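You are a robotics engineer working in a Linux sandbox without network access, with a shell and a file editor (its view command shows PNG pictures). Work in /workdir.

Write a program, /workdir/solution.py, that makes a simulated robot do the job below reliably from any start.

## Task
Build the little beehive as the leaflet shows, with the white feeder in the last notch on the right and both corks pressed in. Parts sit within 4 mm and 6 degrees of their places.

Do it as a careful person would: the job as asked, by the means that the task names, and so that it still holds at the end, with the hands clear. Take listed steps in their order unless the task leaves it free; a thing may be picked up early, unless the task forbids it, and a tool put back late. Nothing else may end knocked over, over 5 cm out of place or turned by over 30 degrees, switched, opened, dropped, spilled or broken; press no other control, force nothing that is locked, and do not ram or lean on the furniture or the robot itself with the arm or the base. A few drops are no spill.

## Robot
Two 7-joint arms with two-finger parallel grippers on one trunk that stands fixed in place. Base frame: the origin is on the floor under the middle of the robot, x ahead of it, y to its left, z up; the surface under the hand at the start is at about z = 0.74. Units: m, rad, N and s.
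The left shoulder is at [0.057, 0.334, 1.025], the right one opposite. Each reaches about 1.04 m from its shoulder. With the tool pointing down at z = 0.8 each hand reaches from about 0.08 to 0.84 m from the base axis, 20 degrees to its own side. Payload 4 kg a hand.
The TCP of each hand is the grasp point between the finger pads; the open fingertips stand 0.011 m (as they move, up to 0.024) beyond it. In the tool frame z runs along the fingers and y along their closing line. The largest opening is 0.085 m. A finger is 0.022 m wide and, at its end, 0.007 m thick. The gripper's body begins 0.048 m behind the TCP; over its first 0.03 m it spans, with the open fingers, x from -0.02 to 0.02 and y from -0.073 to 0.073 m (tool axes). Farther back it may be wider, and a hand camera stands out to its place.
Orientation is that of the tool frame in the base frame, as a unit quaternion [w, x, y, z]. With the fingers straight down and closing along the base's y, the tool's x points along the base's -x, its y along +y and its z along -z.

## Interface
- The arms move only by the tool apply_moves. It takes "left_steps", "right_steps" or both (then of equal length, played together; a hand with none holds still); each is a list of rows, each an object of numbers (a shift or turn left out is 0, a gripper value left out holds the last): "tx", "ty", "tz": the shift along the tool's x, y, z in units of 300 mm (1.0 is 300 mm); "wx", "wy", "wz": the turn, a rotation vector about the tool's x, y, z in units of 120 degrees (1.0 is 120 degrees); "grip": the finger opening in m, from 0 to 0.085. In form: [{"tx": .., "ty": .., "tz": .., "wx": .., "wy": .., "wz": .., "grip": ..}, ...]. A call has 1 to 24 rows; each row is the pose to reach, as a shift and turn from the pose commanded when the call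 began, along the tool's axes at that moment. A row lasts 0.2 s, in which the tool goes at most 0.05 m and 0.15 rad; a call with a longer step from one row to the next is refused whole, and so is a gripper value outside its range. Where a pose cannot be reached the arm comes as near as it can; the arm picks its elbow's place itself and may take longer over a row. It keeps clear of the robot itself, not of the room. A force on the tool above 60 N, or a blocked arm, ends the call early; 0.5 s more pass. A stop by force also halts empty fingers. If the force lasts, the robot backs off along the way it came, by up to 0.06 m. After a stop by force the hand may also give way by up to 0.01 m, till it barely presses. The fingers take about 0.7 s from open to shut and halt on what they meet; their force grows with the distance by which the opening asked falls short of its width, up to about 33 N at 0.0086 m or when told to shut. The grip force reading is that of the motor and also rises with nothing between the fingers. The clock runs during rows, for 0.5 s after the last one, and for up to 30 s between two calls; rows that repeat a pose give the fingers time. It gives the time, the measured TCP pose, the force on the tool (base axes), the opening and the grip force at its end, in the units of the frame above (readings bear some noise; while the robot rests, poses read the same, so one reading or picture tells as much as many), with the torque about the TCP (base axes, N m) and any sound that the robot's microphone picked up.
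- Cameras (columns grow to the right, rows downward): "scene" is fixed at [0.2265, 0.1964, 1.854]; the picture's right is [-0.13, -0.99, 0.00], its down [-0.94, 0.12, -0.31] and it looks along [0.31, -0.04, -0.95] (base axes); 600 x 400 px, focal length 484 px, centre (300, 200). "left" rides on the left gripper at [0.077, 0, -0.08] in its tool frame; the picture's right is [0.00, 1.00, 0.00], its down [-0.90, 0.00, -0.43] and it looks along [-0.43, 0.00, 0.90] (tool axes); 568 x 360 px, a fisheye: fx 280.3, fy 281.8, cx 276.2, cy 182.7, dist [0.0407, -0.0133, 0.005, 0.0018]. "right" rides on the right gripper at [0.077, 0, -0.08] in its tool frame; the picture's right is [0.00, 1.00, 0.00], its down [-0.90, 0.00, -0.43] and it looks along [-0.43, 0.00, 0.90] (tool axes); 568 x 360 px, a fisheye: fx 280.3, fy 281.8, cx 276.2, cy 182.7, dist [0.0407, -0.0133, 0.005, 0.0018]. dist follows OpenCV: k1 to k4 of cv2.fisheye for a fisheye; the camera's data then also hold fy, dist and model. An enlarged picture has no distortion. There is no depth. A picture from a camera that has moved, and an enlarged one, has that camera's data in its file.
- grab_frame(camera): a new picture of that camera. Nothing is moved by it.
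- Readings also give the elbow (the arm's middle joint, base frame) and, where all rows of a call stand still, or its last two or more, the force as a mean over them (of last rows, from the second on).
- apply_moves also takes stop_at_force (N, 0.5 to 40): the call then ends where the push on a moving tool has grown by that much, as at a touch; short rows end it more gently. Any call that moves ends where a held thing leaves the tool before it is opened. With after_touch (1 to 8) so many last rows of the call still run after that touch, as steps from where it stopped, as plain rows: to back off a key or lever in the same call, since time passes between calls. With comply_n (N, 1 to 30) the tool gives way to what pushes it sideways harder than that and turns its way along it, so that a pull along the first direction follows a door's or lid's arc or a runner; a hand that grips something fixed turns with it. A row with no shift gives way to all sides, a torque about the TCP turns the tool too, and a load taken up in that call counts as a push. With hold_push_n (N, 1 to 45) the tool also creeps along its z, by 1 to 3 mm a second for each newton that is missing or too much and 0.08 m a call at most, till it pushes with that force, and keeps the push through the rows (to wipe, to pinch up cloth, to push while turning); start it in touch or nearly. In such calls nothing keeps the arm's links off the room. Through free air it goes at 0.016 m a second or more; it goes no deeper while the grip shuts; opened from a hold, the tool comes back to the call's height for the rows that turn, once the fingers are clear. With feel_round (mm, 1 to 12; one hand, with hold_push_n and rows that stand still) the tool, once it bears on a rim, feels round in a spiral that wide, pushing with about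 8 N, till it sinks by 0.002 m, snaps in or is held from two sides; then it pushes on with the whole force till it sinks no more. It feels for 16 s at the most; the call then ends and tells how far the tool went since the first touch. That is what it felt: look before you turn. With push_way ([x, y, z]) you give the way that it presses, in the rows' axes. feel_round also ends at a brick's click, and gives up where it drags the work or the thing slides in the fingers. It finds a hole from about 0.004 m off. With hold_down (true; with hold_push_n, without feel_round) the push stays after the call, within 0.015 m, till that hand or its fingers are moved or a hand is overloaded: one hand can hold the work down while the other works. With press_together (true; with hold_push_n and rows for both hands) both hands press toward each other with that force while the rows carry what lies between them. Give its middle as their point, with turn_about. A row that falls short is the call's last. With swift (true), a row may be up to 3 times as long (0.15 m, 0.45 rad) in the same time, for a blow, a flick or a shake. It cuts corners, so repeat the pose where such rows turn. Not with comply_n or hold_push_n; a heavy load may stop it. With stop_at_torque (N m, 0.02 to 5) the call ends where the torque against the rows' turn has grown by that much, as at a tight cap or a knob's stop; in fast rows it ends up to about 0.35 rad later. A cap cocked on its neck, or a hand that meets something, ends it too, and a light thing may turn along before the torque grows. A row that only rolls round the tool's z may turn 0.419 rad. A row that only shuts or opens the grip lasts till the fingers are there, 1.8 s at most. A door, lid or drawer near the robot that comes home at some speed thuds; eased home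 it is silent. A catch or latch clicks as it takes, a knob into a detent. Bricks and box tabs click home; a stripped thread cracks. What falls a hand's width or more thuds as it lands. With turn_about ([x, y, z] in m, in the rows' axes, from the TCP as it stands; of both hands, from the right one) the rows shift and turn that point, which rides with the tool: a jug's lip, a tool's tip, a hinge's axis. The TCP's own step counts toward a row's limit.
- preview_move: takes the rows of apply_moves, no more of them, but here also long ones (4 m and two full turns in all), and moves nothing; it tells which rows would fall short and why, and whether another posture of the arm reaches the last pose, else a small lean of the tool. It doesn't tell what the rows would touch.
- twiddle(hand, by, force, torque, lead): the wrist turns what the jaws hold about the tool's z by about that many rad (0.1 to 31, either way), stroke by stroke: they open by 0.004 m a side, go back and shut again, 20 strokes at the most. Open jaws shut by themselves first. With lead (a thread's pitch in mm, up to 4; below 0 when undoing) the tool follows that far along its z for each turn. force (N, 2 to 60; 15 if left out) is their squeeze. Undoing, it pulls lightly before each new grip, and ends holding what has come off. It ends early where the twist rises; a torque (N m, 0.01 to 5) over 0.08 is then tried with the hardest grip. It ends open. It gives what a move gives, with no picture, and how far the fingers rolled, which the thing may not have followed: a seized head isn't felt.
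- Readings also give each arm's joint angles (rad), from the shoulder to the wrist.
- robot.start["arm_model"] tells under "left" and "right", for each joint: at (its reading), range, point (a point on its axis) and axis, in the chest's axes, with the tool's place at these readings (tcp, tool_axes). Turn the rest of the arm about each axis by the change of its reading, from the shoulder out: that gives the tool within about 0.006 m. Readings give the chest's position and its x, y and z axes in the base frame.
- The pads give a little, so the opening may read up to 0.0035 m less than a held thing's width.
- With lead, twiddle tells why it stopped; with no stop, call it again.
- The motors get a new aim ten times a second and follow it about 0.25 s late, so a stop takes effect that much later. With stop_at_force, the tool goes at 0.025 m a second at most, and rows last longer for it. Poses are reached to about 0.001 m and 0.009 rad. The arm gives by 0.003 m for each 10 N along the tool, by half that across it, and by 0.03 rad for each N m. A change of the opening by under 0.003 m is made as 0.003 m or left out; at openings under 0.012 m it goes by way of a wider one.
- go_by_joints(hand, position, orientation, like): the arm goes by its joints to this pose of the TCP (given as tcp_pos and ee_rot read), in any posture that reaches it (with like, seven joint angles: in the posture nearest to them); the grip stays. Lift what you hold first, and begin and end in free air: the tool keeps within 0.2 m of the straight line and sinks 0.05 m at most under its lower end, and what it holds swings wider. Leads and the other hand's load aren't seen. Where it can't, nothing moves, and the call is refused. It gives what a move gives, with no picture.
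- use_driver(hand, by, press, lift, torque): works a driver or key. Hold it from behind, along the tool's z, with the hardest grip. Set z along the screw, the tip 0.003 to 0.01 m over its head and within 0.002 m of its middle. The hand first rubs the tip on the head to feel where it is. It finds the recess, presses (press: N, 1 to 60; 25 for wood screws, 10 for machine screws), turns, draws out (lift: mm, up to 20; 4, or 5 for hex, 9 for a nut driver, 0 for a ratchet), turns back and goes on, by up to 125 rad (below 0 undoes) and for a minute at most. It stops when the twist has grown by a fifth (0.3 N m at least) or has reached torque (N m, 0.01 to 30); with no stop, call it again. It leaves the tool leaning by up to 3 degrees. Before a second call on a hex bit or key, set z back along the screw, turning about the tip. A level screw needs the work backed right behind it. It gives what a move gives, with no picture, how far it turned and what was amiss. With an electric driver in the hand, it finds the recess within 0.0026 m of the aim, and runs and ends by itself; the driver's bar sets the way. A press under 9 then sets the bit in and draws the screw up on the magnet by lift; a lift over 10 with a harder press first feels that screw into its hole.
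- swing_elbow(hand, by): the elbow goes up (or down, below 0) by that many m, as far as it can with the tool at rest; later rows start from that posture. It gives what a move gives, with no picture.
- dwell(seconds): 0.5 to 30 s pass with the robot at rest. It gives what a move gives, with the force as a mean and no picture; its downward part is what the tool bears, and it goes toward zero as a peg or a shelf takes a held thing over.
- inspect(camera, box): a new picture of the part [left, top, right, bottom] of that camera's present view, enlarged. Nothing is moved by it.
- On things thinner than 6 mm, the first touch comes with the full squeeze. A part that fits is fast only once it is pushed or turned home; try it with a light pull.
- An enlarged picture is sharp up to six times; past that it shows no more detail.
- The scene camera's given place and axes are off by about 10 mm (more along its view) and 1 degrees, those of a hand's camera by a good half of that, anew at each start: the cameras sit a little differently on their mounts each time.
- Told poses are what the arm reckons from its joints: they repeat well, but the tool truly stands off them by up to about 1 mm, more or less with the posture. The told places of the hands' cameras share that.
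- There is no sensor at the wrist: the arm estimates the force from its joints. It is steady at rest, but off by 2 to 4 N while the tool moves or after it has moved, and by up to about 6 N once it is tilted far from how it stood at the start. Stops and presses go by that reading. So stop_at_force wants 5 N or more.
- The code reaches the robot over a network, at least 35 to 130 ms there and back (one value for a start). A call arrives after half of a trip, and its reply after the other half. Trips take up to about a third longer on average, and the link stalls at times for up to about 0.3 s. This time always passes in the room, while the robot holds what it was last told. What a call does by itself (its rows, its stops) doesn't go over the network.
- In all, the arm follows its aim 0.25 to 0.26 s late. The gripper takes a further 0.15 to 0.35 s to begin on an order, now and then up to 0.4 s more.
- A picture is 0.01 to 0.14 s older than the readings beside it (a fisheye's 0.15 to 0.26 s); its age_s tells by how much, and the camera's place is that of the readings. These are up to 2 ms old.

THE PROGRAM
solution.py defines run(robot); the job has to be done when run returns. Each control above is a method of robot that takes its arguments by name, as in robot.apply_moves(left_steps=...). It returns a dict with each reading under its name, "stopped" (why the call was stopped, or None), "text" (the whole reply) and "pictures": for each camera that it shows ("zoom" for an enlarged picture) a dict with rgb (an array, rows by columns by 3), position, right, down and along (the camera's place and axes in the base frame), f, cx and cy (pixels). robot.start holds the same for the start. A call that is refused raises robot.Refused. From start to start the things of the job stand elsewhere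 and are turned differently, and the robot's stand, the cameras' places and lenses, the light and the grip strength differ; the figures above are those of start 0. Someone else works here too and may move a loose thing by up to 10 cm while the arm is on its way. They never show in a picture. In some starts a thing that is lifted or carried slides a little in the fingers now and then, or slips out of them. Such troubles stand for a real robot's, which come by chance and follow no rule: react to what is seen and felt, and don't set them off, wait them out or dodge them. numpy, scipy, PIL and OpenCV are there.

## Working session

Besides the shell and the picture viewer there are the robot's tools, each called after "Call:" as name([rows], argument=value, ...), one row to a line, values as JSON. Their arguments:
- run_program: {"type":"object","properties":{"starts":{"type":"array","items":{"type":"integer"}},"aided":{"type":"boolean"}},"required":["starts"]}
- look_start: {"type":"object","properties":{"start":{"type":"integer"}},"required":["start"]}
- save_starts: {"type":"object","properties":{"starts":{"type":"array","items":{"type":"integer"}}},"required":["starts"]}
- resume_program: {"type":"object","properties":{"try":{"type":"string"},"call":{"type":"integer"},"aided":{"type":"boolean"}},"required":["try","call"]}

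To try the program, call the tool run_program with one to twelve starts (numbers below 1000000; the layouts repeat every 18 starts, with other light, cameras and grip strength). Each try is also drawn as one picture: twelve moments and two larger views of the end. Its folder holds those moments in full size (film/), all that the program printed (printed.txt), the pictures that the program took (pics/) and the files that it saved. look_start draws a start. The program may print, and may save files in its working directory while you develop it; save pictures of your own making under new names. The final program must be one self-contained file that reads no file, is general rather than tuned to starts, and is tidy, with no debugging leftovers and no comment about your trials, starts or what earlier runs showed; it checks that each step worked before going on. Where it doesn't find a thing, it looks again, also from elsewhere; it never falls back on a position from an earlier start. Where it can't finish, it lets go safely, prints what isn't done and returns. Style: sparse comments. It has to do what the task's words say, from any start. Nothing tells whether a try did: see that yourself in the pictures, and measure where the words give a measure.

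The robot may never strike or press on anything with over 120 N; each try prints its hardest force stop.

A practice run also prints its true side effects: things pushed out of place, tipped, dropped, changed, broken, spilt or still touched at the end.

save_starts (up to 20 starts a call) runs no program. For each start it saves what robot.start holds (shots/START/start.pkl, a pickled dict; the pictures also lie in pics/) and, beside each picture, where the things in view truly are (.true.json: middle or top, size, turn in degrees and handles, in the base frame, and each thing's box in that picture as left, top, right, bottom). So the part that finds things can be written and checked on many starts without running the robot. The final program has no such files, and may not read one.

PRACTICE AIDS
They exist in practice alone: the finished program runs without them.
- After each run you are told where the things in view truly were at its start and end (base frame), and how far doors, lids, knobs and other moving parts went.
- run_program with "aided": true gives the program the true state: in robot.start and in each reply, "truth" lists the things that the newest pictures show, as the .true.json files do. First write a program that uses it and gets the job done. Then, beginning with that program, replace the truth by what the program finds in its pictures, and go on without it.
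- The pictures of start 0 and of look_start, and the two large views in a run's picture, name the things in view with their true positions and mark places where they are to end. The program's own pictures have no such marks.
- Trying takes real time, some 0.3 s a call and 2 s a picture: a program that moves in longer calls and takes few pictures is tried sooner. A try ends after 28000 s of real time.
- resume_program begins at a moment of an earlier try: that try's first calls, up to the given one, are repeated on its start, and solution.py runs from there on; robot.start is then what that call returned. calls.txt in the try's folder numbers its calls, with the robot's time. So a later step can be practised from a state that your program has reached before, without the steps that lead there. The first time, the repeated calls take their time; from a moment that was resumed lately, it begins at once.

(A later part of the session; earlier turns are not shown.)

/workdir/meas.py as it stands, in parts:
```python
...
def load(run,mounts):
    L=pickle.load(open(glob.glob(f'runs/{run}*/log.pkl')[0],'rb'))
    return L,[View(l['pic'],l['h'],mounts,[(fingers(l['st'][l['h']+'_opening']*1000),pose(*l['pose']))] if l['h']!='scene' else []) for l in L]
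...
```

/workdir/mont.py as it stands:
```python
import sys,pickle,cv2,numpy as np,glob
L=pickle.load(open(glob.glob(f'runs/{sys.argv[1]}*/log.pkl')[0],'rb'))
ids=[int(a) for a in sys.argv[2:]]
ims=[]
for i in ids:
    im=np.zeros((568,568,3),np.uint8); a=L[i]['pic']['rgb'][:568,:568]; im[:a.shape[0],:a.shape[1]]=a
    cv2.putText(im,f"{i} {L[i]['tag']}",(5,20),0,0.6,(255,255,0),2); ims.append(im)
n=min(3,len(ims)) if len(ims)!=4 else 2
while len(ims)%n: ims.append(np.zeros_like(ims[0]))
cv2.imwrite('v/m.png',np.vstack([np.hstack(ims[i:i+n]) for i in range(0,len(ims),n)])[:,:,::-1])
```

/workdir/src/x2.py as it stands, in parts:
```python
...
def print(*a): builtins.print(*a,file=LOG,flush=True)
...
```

Call:
run_program(starts=[1,4,6,12,14,17], aided=true)

```text
start 1: the program ran to its end; ended at 89 s after 42 calls; force stops 0; side effects: none; picture: runs/007_start1/film.png
truly, at the start (base frame, m): hive floor middle [0.552, 0.1, 0.753], turned -90.0 degrees; floor screen middle [0.384, 0.123, 0.748], turned -79.0 degrees; corner post middle [0.584, 0.543, 0.807], turned -177.0 degrees; corner post middle [0.469, 0.27, 0.807], turned -31.0 degrees; corner post middle [0.556, 0.477, 0.755], turned -74.0 degrees; corner post middle [0.439, 0.601, 0.755], turned 91.0 degrees; hive front middle [0.364, 0.377, 0.796], turned -92.0 degrees; hive back middle [0.517, 0.369, 0.796], turned -91.0 degrees; hive side middle [0.417, 0.375, 0.796], turned -92.0 degrees; hive side middle [0.467, 0.373, 0.796], turned -92.0 degrees; entrance gate middle [0.727, 0.162, 0.743], turned 175.0 degrees; comb frame middle [0.41, -0.092, 0.804], turned -85.0 degrees; comb frame middle [0.414, -0.132, 0.804], turned -85.0 degrees; comb frame middle [0.417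, -0.172, 0.804], turned -85.0 degrees; comb frame middle [0.42, -0.211, 0.804], turned -85.0 degrees; comb frame middle [0.424, -0.251, 0.804], turned -85.0 degrees
truly, at the end (base frame, m): hive floor middle [0.552, 0.1, 0.753], turned -90.0 degrees; floor screen middle [0.384, 0.123, 0.748], turned -79.0 degrees; corner post middle [0.584, 0.543, 0.807], turned -177.0 degrees; corner post middle [0.469, 0.27, 0.807], turned -31.0 degrees; corner post middle [0.556, 0.477, 0.755], turned -74.0 degrees; corner post middle [0.439, 0.601, 0.755], turned 91.0 degrees; hive front middle [0.364, 0.377, 0.796], turned -92.0 degrees; hive back middle [0.517, 0.369, 0.796], turned -91.0 degrees; hive side middle [0.417, 0.375, 0.796], turned -92.0 degrees; hive side middle [0.467, 0.373, 0.796], turned -92.0 degrees; entrance gate middle [0.727, 0.162, 0.743], turned 175.0 degrees; comb frame middle [0.41, -0.092, 0.804], turned -85.0 degrees; comb frame middle [0.414, -0.132, 0.804], turned -85.0 degrees; comb frame middle [0.417, -0.172, 0.804], turned -85.0 degrees; comb frame middle [0.42, -0.211, 0.804], turned -85.0 degrees; comb frame middle [0.424, -0.251, 0.804], turned -85.0 degrees
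77

start 4: the program ran to its end; ended at 91 s after 42 calls; force stops 0; side effects: none; picture: runs/007_start4/film.png
truly, at the start (base frame, m): hive floor middle [0.669, 0.018, 0.753], turned -85.0 degrees; floor screen middle [0.471, 0.056, 0.748], turned -179.0 degrees; corner post middle [0.903, 0.347, 0.755], turned 39.0 degrees; corner post middle [0.532, 0.458, 0.807], turned -168.0 degrees; corner post middle [0.596, 0.203, 0.807], turned 106.0 degrees; corner post middle [0.676, 0.575, 0.807], turned 15.0 degrees; hive front middle [0.451, 0.349, 0.796], turned -91.0 degrees; hive back middle [0.605, 0.347, 0.796], turned -91.0 degrees; hive side middle [0.505, 0.349, 0.796], turned -91.0 degrees; hive side middle [0.555, 0.348, 0.796], turned -91.0 degrees; entrance gate middle [0.413, 0.191, 0.743], turned 49.0 degrees; comb frame middle [0.446, -0.128, 0.804], turned -88.0 degrees; comb frame middle [0.448, -0.168, 0.804], turned -88.0 degrees; comb frame middle [0.449, -0.208, 0.804], turned -88.0 degrees; comb frame middle [0.45, -0.248, 0.804], turned -88.0 degrees; comb frame middle [0.451, -0.288, 0.804], turned -88.0 degrees
truly, at the end (base frame, m): hive floor middle [0.669, 0.018, 0.753], turned -85.0 degrees; floor screen middle [0.471, 0.056, 0.748], turned -179.0 degrees; corner post middle [0.903, 0.347, 0.755], turned 39.0 degrees; corner post middle [0.532, 0.458, 0.807], turned -168.0 degrees; corner post middle [0.596, 0.203, 0.807], turned 106.0 degrees; corner post middle [0.676, 0.575, 0.807], turned 15.0 degrees; hive front middle [0.451, 0.349, 0.796], turned -91.0 degrees; hive back middle [0.605, 0.347, 0.796], turned -91.0 degrees; hive side middle [0.505, 0.349, 0.796], turned -91.0 degrees; hive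 side middle [0.555, 0.348, 0.796], turned -91.0 degrees; entrance gate middle [0.413, 0.191, 0.743], turned 49.0 degrees; comb frame middle [0.446, -0.128, 0.804], turned -88.0 degrees; comb frame middle [0.448, -0.168, 0.804], turned -88.0 degrees; comb frame middle [0.449, -0.208, 0.804], turned -88.0 degrees; comb frame middle [0.45, -0.248, 0.804], turned -88.0 degrees; comb frame middle [0.451, -0.288, 0.804], turned -88.0 degrees
83

start 6: the program ran to its end; ended at 89 s after 42 calls; force stops 0; side effects: none; picture: runs/007_start6/film.png
truly, at the start (base frame, m): hive floor middle [0.493, 0.01, 0.753], turned -91.0 degrees; floor screen middle [0.315, -0.016, 0.748], turned -92.0 degrees; corner post middle [0.552, 0.319, 0.77], turned -75.0 degrees; corner post middle [0.431, 0.423, 0.807], turned 91.0 degrees; corner post middle [0.53, 0.466, 0.807], turned -49.0 degrees; corner post middle [0.652, -0.04, 0.807], turned -120.0 degrees; hive front middle [0.317, 0.303, 0.796], turned -101.0 degrees; hive back middle [0.467, 0.273, 0.796], turned -101.0 degrees; hive side middle [0.369, 0.292, 0.796], turned -101.0 degrees; hive side middle [0.418, 0.283, 0.796], turned -101.0 degrees; entrance gate middle [0.536, 0.269, 0.743], turned -133.0 degrees; comb frame middle [0.362, -0.223, 0.804], turned -92.0 degrees; comb frame middle [0.361, -0.263, 0.804], turned -92.0 degrees; comb frame middle [0.359, -0.303, 0.804], turned -92.0 degrees; comb frame middle [0.357, -0.343, 0.804], turned -92.0 degrees; comb frame middle [0.355, -0.383, 0.804], turned -92.0 degrees
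truly, at the end (base frame, m): hive floor middle [0.493, 0.01, 0.753], turned -91.0 degrees; floor screen middle [0.315, -0.016, 0.748], turned -92.0 degrees; corner post middle [0.552, 0.319, 0.77], turned -75.0 degrees; corner post middle [0.431, 0.423, 0.807], turned 91.0 degrees; corner post middle [0.53, 0.466, 0.807], turned -49.0 degrees; corner post middle [0.652, -0.04, 0.807], turned -120.0 degrees; hive front middle [0.317, 0.303, 0.796], turned -101.0 degrees; hive back middle [0.467, 0.273, 0.796], turned -101.0 degrees; hive side middle [0.369, 0.292, 0.796], turned -101.0 degrees; hive side middle [0.418, 0.283, 0.796], turned -101.0 degrees; entrance gate middle [0.536, 0.269, 0.743], turned -133.0 degrees; comb frame middle [0.362, -0.223, 0.804], turned -92.0 degrees; comb frame middle [0.361, -0.263, 0.804], turned -92.0 degrees; comb frame middle [0.359, -0.303, 0.804], turned -92.0 degrees; comb frame middle [0.357, -0.343, 0.804], turned -92.0 degrees; comb frame middle [0.355, -0.383, 0.804], turned -92.0 degrees
84

start 12: the program ran to its end; ended at 90 s after 42 calls; force stops 0; side effects: none; picture: runs/007_start12/film.png
truly, at the start (base frame, m): hive floor middle [0.513, -0.075, 0.753], turned -96.0 degrees; floor screen middle [0.313, 0.039, 0.748], turned -97.0 degrees; corner post middle [0.617, 0.459, 0.807], turned 109.0 degrees; corner post middle [0.653, 0.277, 0.807], turned 39.0 degrees; corner post middle [0.392, 0.325, 0.807], turned 52.0 degrees; corner post middle [0.487, 0.362, 0.807], turned -78.0 degrees; hive front middle [0.325, 0.217, 0.796], turned -94.0 degrees; hive back middle [0.478, 0.207, 0.796], turned -94.0 degrees; hive side middle [0.378, 0.213, 0.796], turned -94.0 degrees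; hive side middle [0.428, 0.21, 0.796], turned -94.0 degrees; entrance gate middle [0.52, 0.182, 0.763], turned 73.0 degrees; comb frame middle [0.361, -0.294, 0.804], turned -86.0 degrees; comb frame middle [0.364, -0.334, 0.804], turned -86.0 degrees; comb frame middle [0.366, -0.374, 0.804], turned -86.0 degrees; comb frame middle [0.369, -0.414, 0.804], turned -86.0 degrees; comb frame middle [0.372, -0.454, 0.804], turned -86.0 degrees
truly, at the end (base frame, m): hive floor middle [0.513, -0.075, 0.753], turned -96.0 degrees; floor screen middle [0.313, 0.039, 0.748], turned -97.0 degrees; corner post middle [0.617, 0.459, 0.807], turned 109.0 degrees; corner post middle [0.653, 0.277, 0.807], turned 39.0 degrees; corner post middle [0.392, 0.325, 0.807], turned 52.0 degrees; corner post middle [0.487, 0.362, 0.807], turned -78.0 degrees; hive front middle [0.325, 0.217, 0.796], turned -94.0 degrees; hive back middle [0.478, 0.207, 0.796], turned -94.0 degrees; hive side middle [0.378, 0.213, 0.796], turned -94.0 degrees; hive side middle [0.428, 0.21, 0.796], turned -94.0 degrees; entrance gate middle [0.52, 0.182, 0.763], turned 73.0 degrees; comb frame middle [0.361, -0.294, 0.804], turned -86.0 degrees; comb frame middle [0.364, -0.334, 0.804], turned -86.0 degrees; comb frame middle [0.366, -0.374, 0.804], turned -86.0 degrees; comb frame middle [0.369, -0.414, 0.804], turned -86.0 degrees; comb frame middle [0.372, -0.454, 0.804], turned -86.0 degrees
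78

start 14: the program ran to its end; ended at 90 s after 42 calls; force stops 0; side effects: none; picture: runs/007_start14/film.png
truly, at the start (base frame, m): hive floor middle [0.547, 0.111, 0.753], turned 16.0 degrees; floor screen middle [0.33, 0.147, 0.748], turned 4.0 degrees; corner post middle [0.52, 0.577, 0.807], turned -124.0 degrees; corner post middle [0.495, 0.303, 0.803], turned 177.0 degrees; corner post middle [0.676, 0.445, 0.807], turned 134.0 degrees; corner post middle [0.642, 0.377, 0.807], turned -79.0 degrees; hive front middle [0.312, 0.388, 0.796], turned -91.0 degrees; hive back middle [0.461, 0.386, 0.796], turned -91.0 degrees; hive side middle [0.365, 0.387, 0.796], turned -91.0 degrees; hive side middle [0.415, 0.387, 0.796], turned -91.0 degrees; entrance gate middle [0.659, 0.571, 0.743], turned 20.0 degrees; comb frame middle [0.362, -0.082, 0.804], turned -91.0 degrees; comb frame middle [0.361, -0.122, 0.804], turned -91.0 degrees; comb frame middle [0.36, -0.162, 0.804], turned -91.0 degrees; comb frame middle [0.36, -0.202, 0.804], turned -91.0 degrees; comb frame middle [0.359, -0.242, 0.804], turned -91.0 degrees
truly, at the end (base frame, m): hive floor middle [0.547, 0.111, 0.753], turned 16.0 degrees; floor screen middle [0.33, 0.147, 0.748], turned 4.0 degrees; corner post middle [0.52, 0.577, 0.807], turned -124.0 degrees; corner post middle [0.495, 0.303, 0.803], turned 177.0 degrees; corner post middle [0.676, 0.445, 0.807], turned 134.0 degrees; corner post middle [0.642, 0.377, 0.807], turned -79.0 degrees; hive front middle [0.312, 0.388, 0.796], turned -91.0 degrees; hive back middle [0.461, 0.386, 0.796], turned -91.0 degrees; hive side middle [0.365, 0.387, 0.796], turned -91.0 degrees; hive side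 middle [0.415, 0.387, 0.796], turned -91.0 degrees; entrance gate middle [0.659, 0.571, 0.743], turned 20.0 degrees; comb frame middle [0.362, -0.082, 0.804], turned -91.0 degrees; comb frame middle [0.361, -0.122, 0.804], turned -91.0 degrees; comb frame middle [0.36, -0.162, 0.804], turned -91.0 degrees; comb frame middle [0.36, -0.202, 0.804], turned -91.0 degrees; comb frame middle [0.359, -0.242, 0.804], turned -91.0 degrees
81

start 17: the program ran to its end; ended at 90 s after 42 calls; force stops 0; side effects: none; picture: runs/007_start17/film.png
truly, at the start (base frame, m): hive floor middle [0.651, -0.063, 0.753], turned -89.0 degrees; floor screen middle [0.442, 0.049, 0.748], turned -93.0 degrees; corner post middle [0.679, 0.185, 0.823], turned 92.0 degrees; corner post middle [0.74, 0.097, 0.807], turned -105.0 degrees; corner post middle [0.776, 0.341, 0.807], turned -163.0 degrees; corner post middle [0.761, 0.405, 0.807], turned 159.0 degrees; hive front middle [0.442, 0.316, 0.796], turned -118.0 degrees; hive back middle [0.577, 0.243, 0.796], turned -118.0 degrees; hive side middle [0.489, 0.291, 0.796], turned -118.0 degrees; hive side middle [0.533, 0.267, 0.796], turned -118.0 degrees; entrance gate middle [0.532, 0.107, 0.743], turned 102.0 degrees; comb frame middle [0.456, -0.244, 0.804], turned -90.0 degrees; comb frame middle [0.456, -0.284, 0.804], turned -90.0 degrees; comb frame middle [0.456, -0.324, 0.804], turned -90.0 degrees; comb frame middle [0.456, -0.364, 0.804], turned -90.0 degrees; comb frame middle [0.456, -0.404, 0.804], turned -90.0 degrees
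truly, at the end (base frame, m): hive floor middle [0.651, -0.063, 0.753], turned -89.0 degrees; floor screen middle [0.442, 0.049, 0.748], turned -93.0 degrees; corner post middle [0.679, 0.185, 0.823], turned 92.0 degrees; corner post middle [0.74, 0.097, 0.807], turned -105.0 degrees; corner post middle [0.776, 0.341, 0.807], turned -163.0 degrees; corner post middle [0.761, 0.405, 0.807], turned 159.0 degrees; hive front middle [0.442, 0.316, 0.796], turned -118.0 degrees; hive back middle [0.577, 0.243, 0.796], turned -118.0 degrees; hive side middle [0.489, 0.291, 0.796], turned -118.0 degrees; hive side middle [0.533, 0.267, 0.796], turned -118.0 degrees; entrance gate middle [0.532, 0.107, 0.743], turned 102.0 degrees; comb frame middle [0.456, -0.244, 0.804], turned -90.0 degrees; comb frame middle [0.456, -0.284, 0.804], turned -90.0 degrees; comb frame middle [0.456, -0.324, 0.804], turned -90.0 degrees; comb frame middle [0.456, -0.364, 0.804], turned -90.0 degrees; comb frame middle [0.456, -0.404, 0.804], turned -90.0 degrees
75
```

```bash
cd /workdir; ls -ld --time-style=full-iso runs/*/log.pkl; grep -E "no ik|refused|reach" runs/*/log.txt | cut -c1-200; python3 mont.py 009 0 1 3 4 11 16
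```

```text
-rw-r--r-- 1 agent agent  6085987 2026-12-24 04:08:03.039286722 +0000 runs/004_start0/log.pkl
-rw-r--r-- 1 agent agent 32170104 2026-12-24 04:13:32.090941150 +0000 runs/006_start0/log.pkl
-rw-r--r-- 1 agent agent 19247078 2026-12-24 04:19:31.962954303 +0000 runs/007_start1/log.pkl
-rw-r--r-- 1 agent agent 19246861 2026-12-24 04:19:31.542954288 +0000 runs/007_start12/log.pkl
-rw-r--r-- 1 agent agent 19247021 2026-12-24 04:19:35.050954416 +0000 runs/007_start14/log.pkl
-rw-r--r-- 1 agent agent 19246877 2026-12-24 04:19:25.278954059 +0000 runs/007_start17/log.pkl
-rw-r--r-- 1 agent agent 19246955 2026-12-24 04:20:15.598955898 +0000 runs/007_start4/log.pkl
-rw-r--r-- 1 agent agent 19246978 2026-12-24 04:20:17.362955962 +0000 runs/007_start6/log.pklTraceback (most recent call last):
  File "/workdir/mont.py", line 2, in <module>
    L=pickle.load(open(glob.glob(f'runs/{sys.argv[1]}*/log.pkl')[0],'rb'))
                       ~~~~~~~~~~~~~~~~~~~~~~~~~~~~~~~~~~~~~~~~~^^^
IndexError: list index out of range
```

```bash
cd /workdir
python3 -c "
import pickle,cv2,numpy as np
ims=[]
for s,i in[(1,1),(6,3),(12,6),(14,3),(4,4),(17,8)]:
    p=pickle.load(open(f'runs/007_start{s}/log.pkl','rb'))[i]['pic']; print(p['f'],p['cx'],p['cy']); ims.append(p['rgb'])
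cv2.imwrite('v/m.png',np.vstack([np.hstack(ims[:3]),np.hstack(ims[3:])])[:,:,::-1])"; df -h . | tail -1
```

```text
419.3 284.3 335.5
419.3 284.3 335.5
419.3 284.3 335.5
419.3 284.3 335.5
419.3 284.3 335.5
500.7 284.3 236.8
/dev/vda        252G  1.7G   80G   3% /
```

View /workdir/v/m.png

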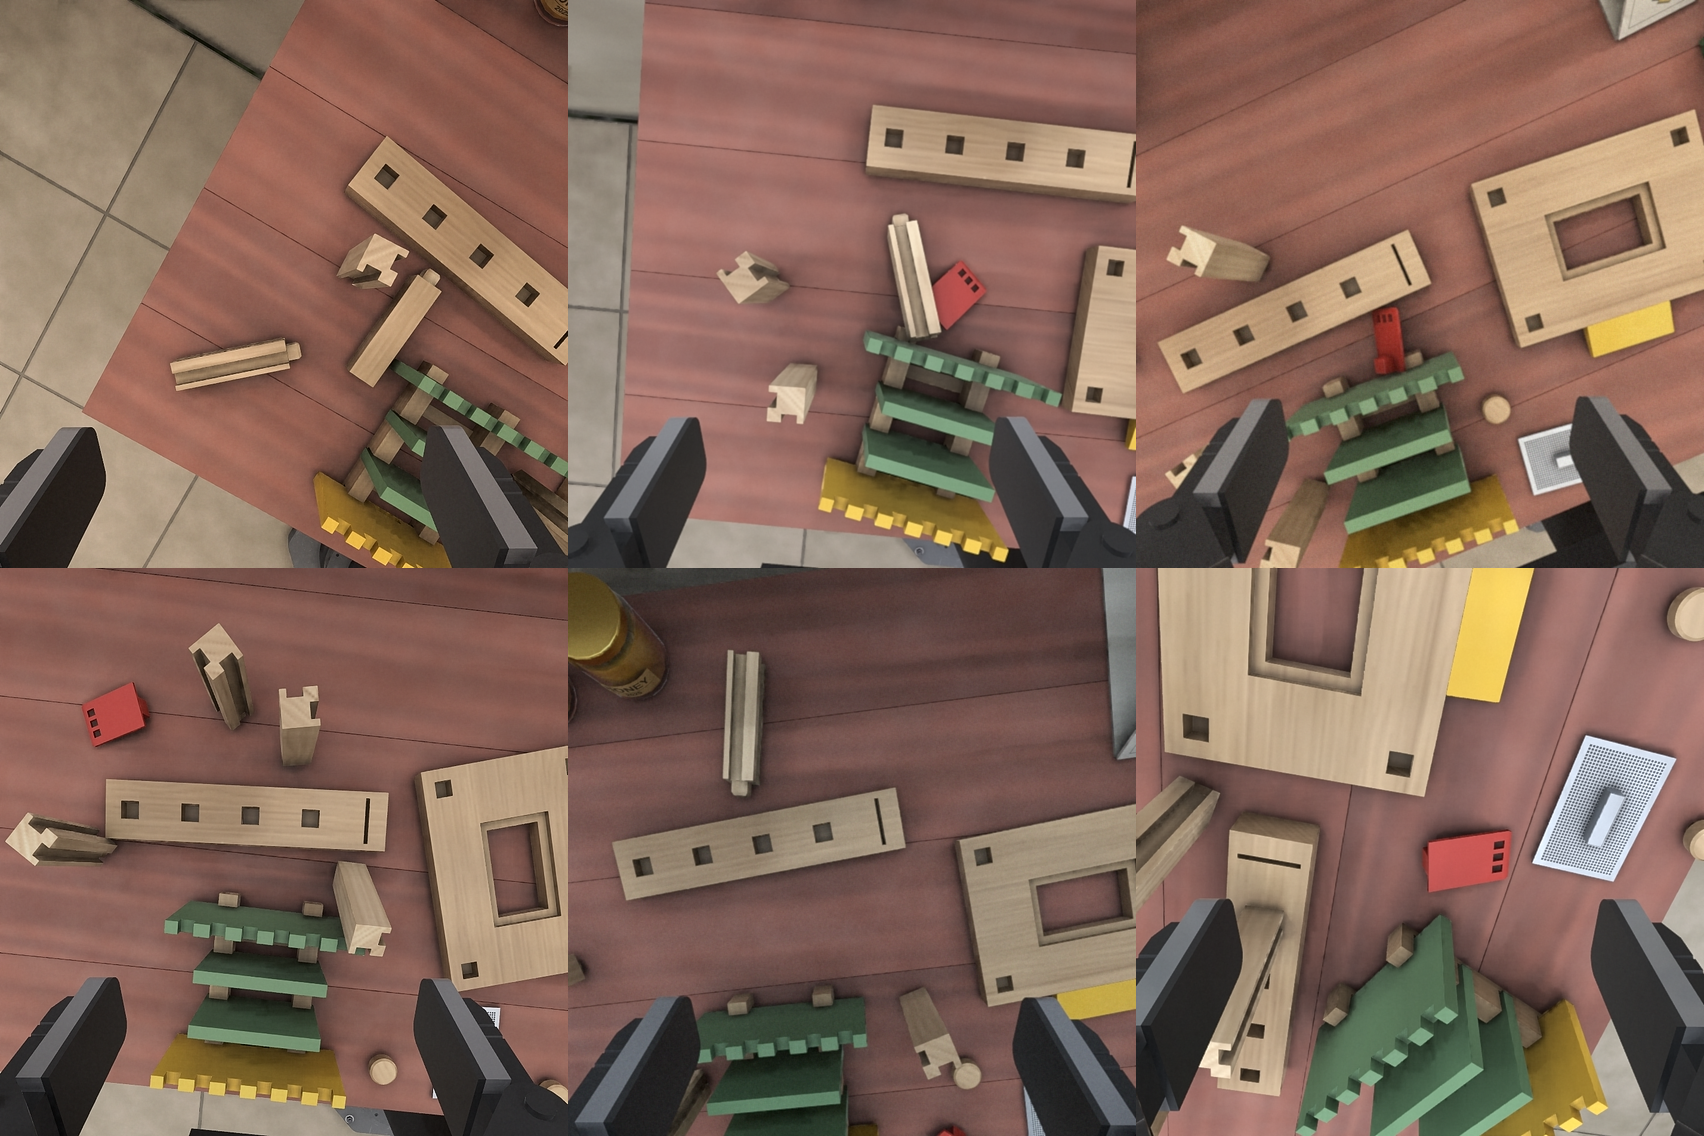

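```bash
cd /workdir; cat > t2.py <<'E'
import pickle,cv2,numpy as np,glob
from scipy import ndimage
ims=[]
def hist(rgbs,name):
    x=np.vstack([cv2.GaussianBlur(r.astype(np.float32),(0,0),1).reshape(-1,3) for r in rgbs]); x=x[x.max(1)>45]
    l=np.log(x+6); a=l[:,0]-l[:,1]; b=l[:,1]-l[:,2]
    H=np.histogram2d(b,a,bins=[160,200],range=[[-.3,1.3],[-.6,1.4]])[0]
    im=cv2.applyColorMap((np.log1p(H)/np.log1p(H.max())*255).astype(np.uint8),cv2.COLORMAP_INFERNO)
    im[30,:]=90; im[:,60]=90; im[80,:]=50; im[:,110]=50
    cv2.putText(im,name,(130,150),0,0.5,(255,255,255),1); ims.append(im)
    m=(a>.28)&(a<.7)&(abs(b-.07)<.17)
    return np.round([np.median(a[m]),np.median(b[m])],2)
for s in[1,4,6,12,14,17]:
    L=pickle.load(open(f'runs/007_start{s}/log.pkl','rb'))
    print(s,[hist([l['pic']['rgb'] for l in L if l['h']==h],f'{s}{h[0]}') for h in('left','right')])
o=[]
for s in[0,2,3,5,7,8,9,10,11,13,15,16,18,19]:
    d=pickle.load(open(f'shots/{s}/start.pkl','rb'))
    o+=[hist([d['pictures'][h]['rgb']],f's{s}{h[0]}') for h in('left','right')]
print(np.min(o,0),np.max(o,0))
cv2.imwrite('v/m.png',np.vstack([np.hstack(ims[i:i+8]) for i in range(0,40,8)]))
E
python3 t2.py
```

```text
1 [array([0.41, 0.15], dtype=float32), array([0.37, 0.16], dtype=float32)]
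4 [array([0.3 , 0.06], dtype=float32), array([0.35, 0.06], dtype=float32)]
6 [array([0.34, 0.07], dtype=float32), array([0.35, 0.09], dtype=float32)]
12 [array([0.37, 0.14], dtype=float32), array([0.42, 0.17], dtype=float32)]
14 [array([0.35, 0.1 ], dtype=float32), array([0.34, 0.15], dtype=float32)]
17 [array([0.32, 0.06], dtype=float32), array([0.4 , 0.12], dtype=float32)]
[0.29 0.01] [0.6  0.18]
```

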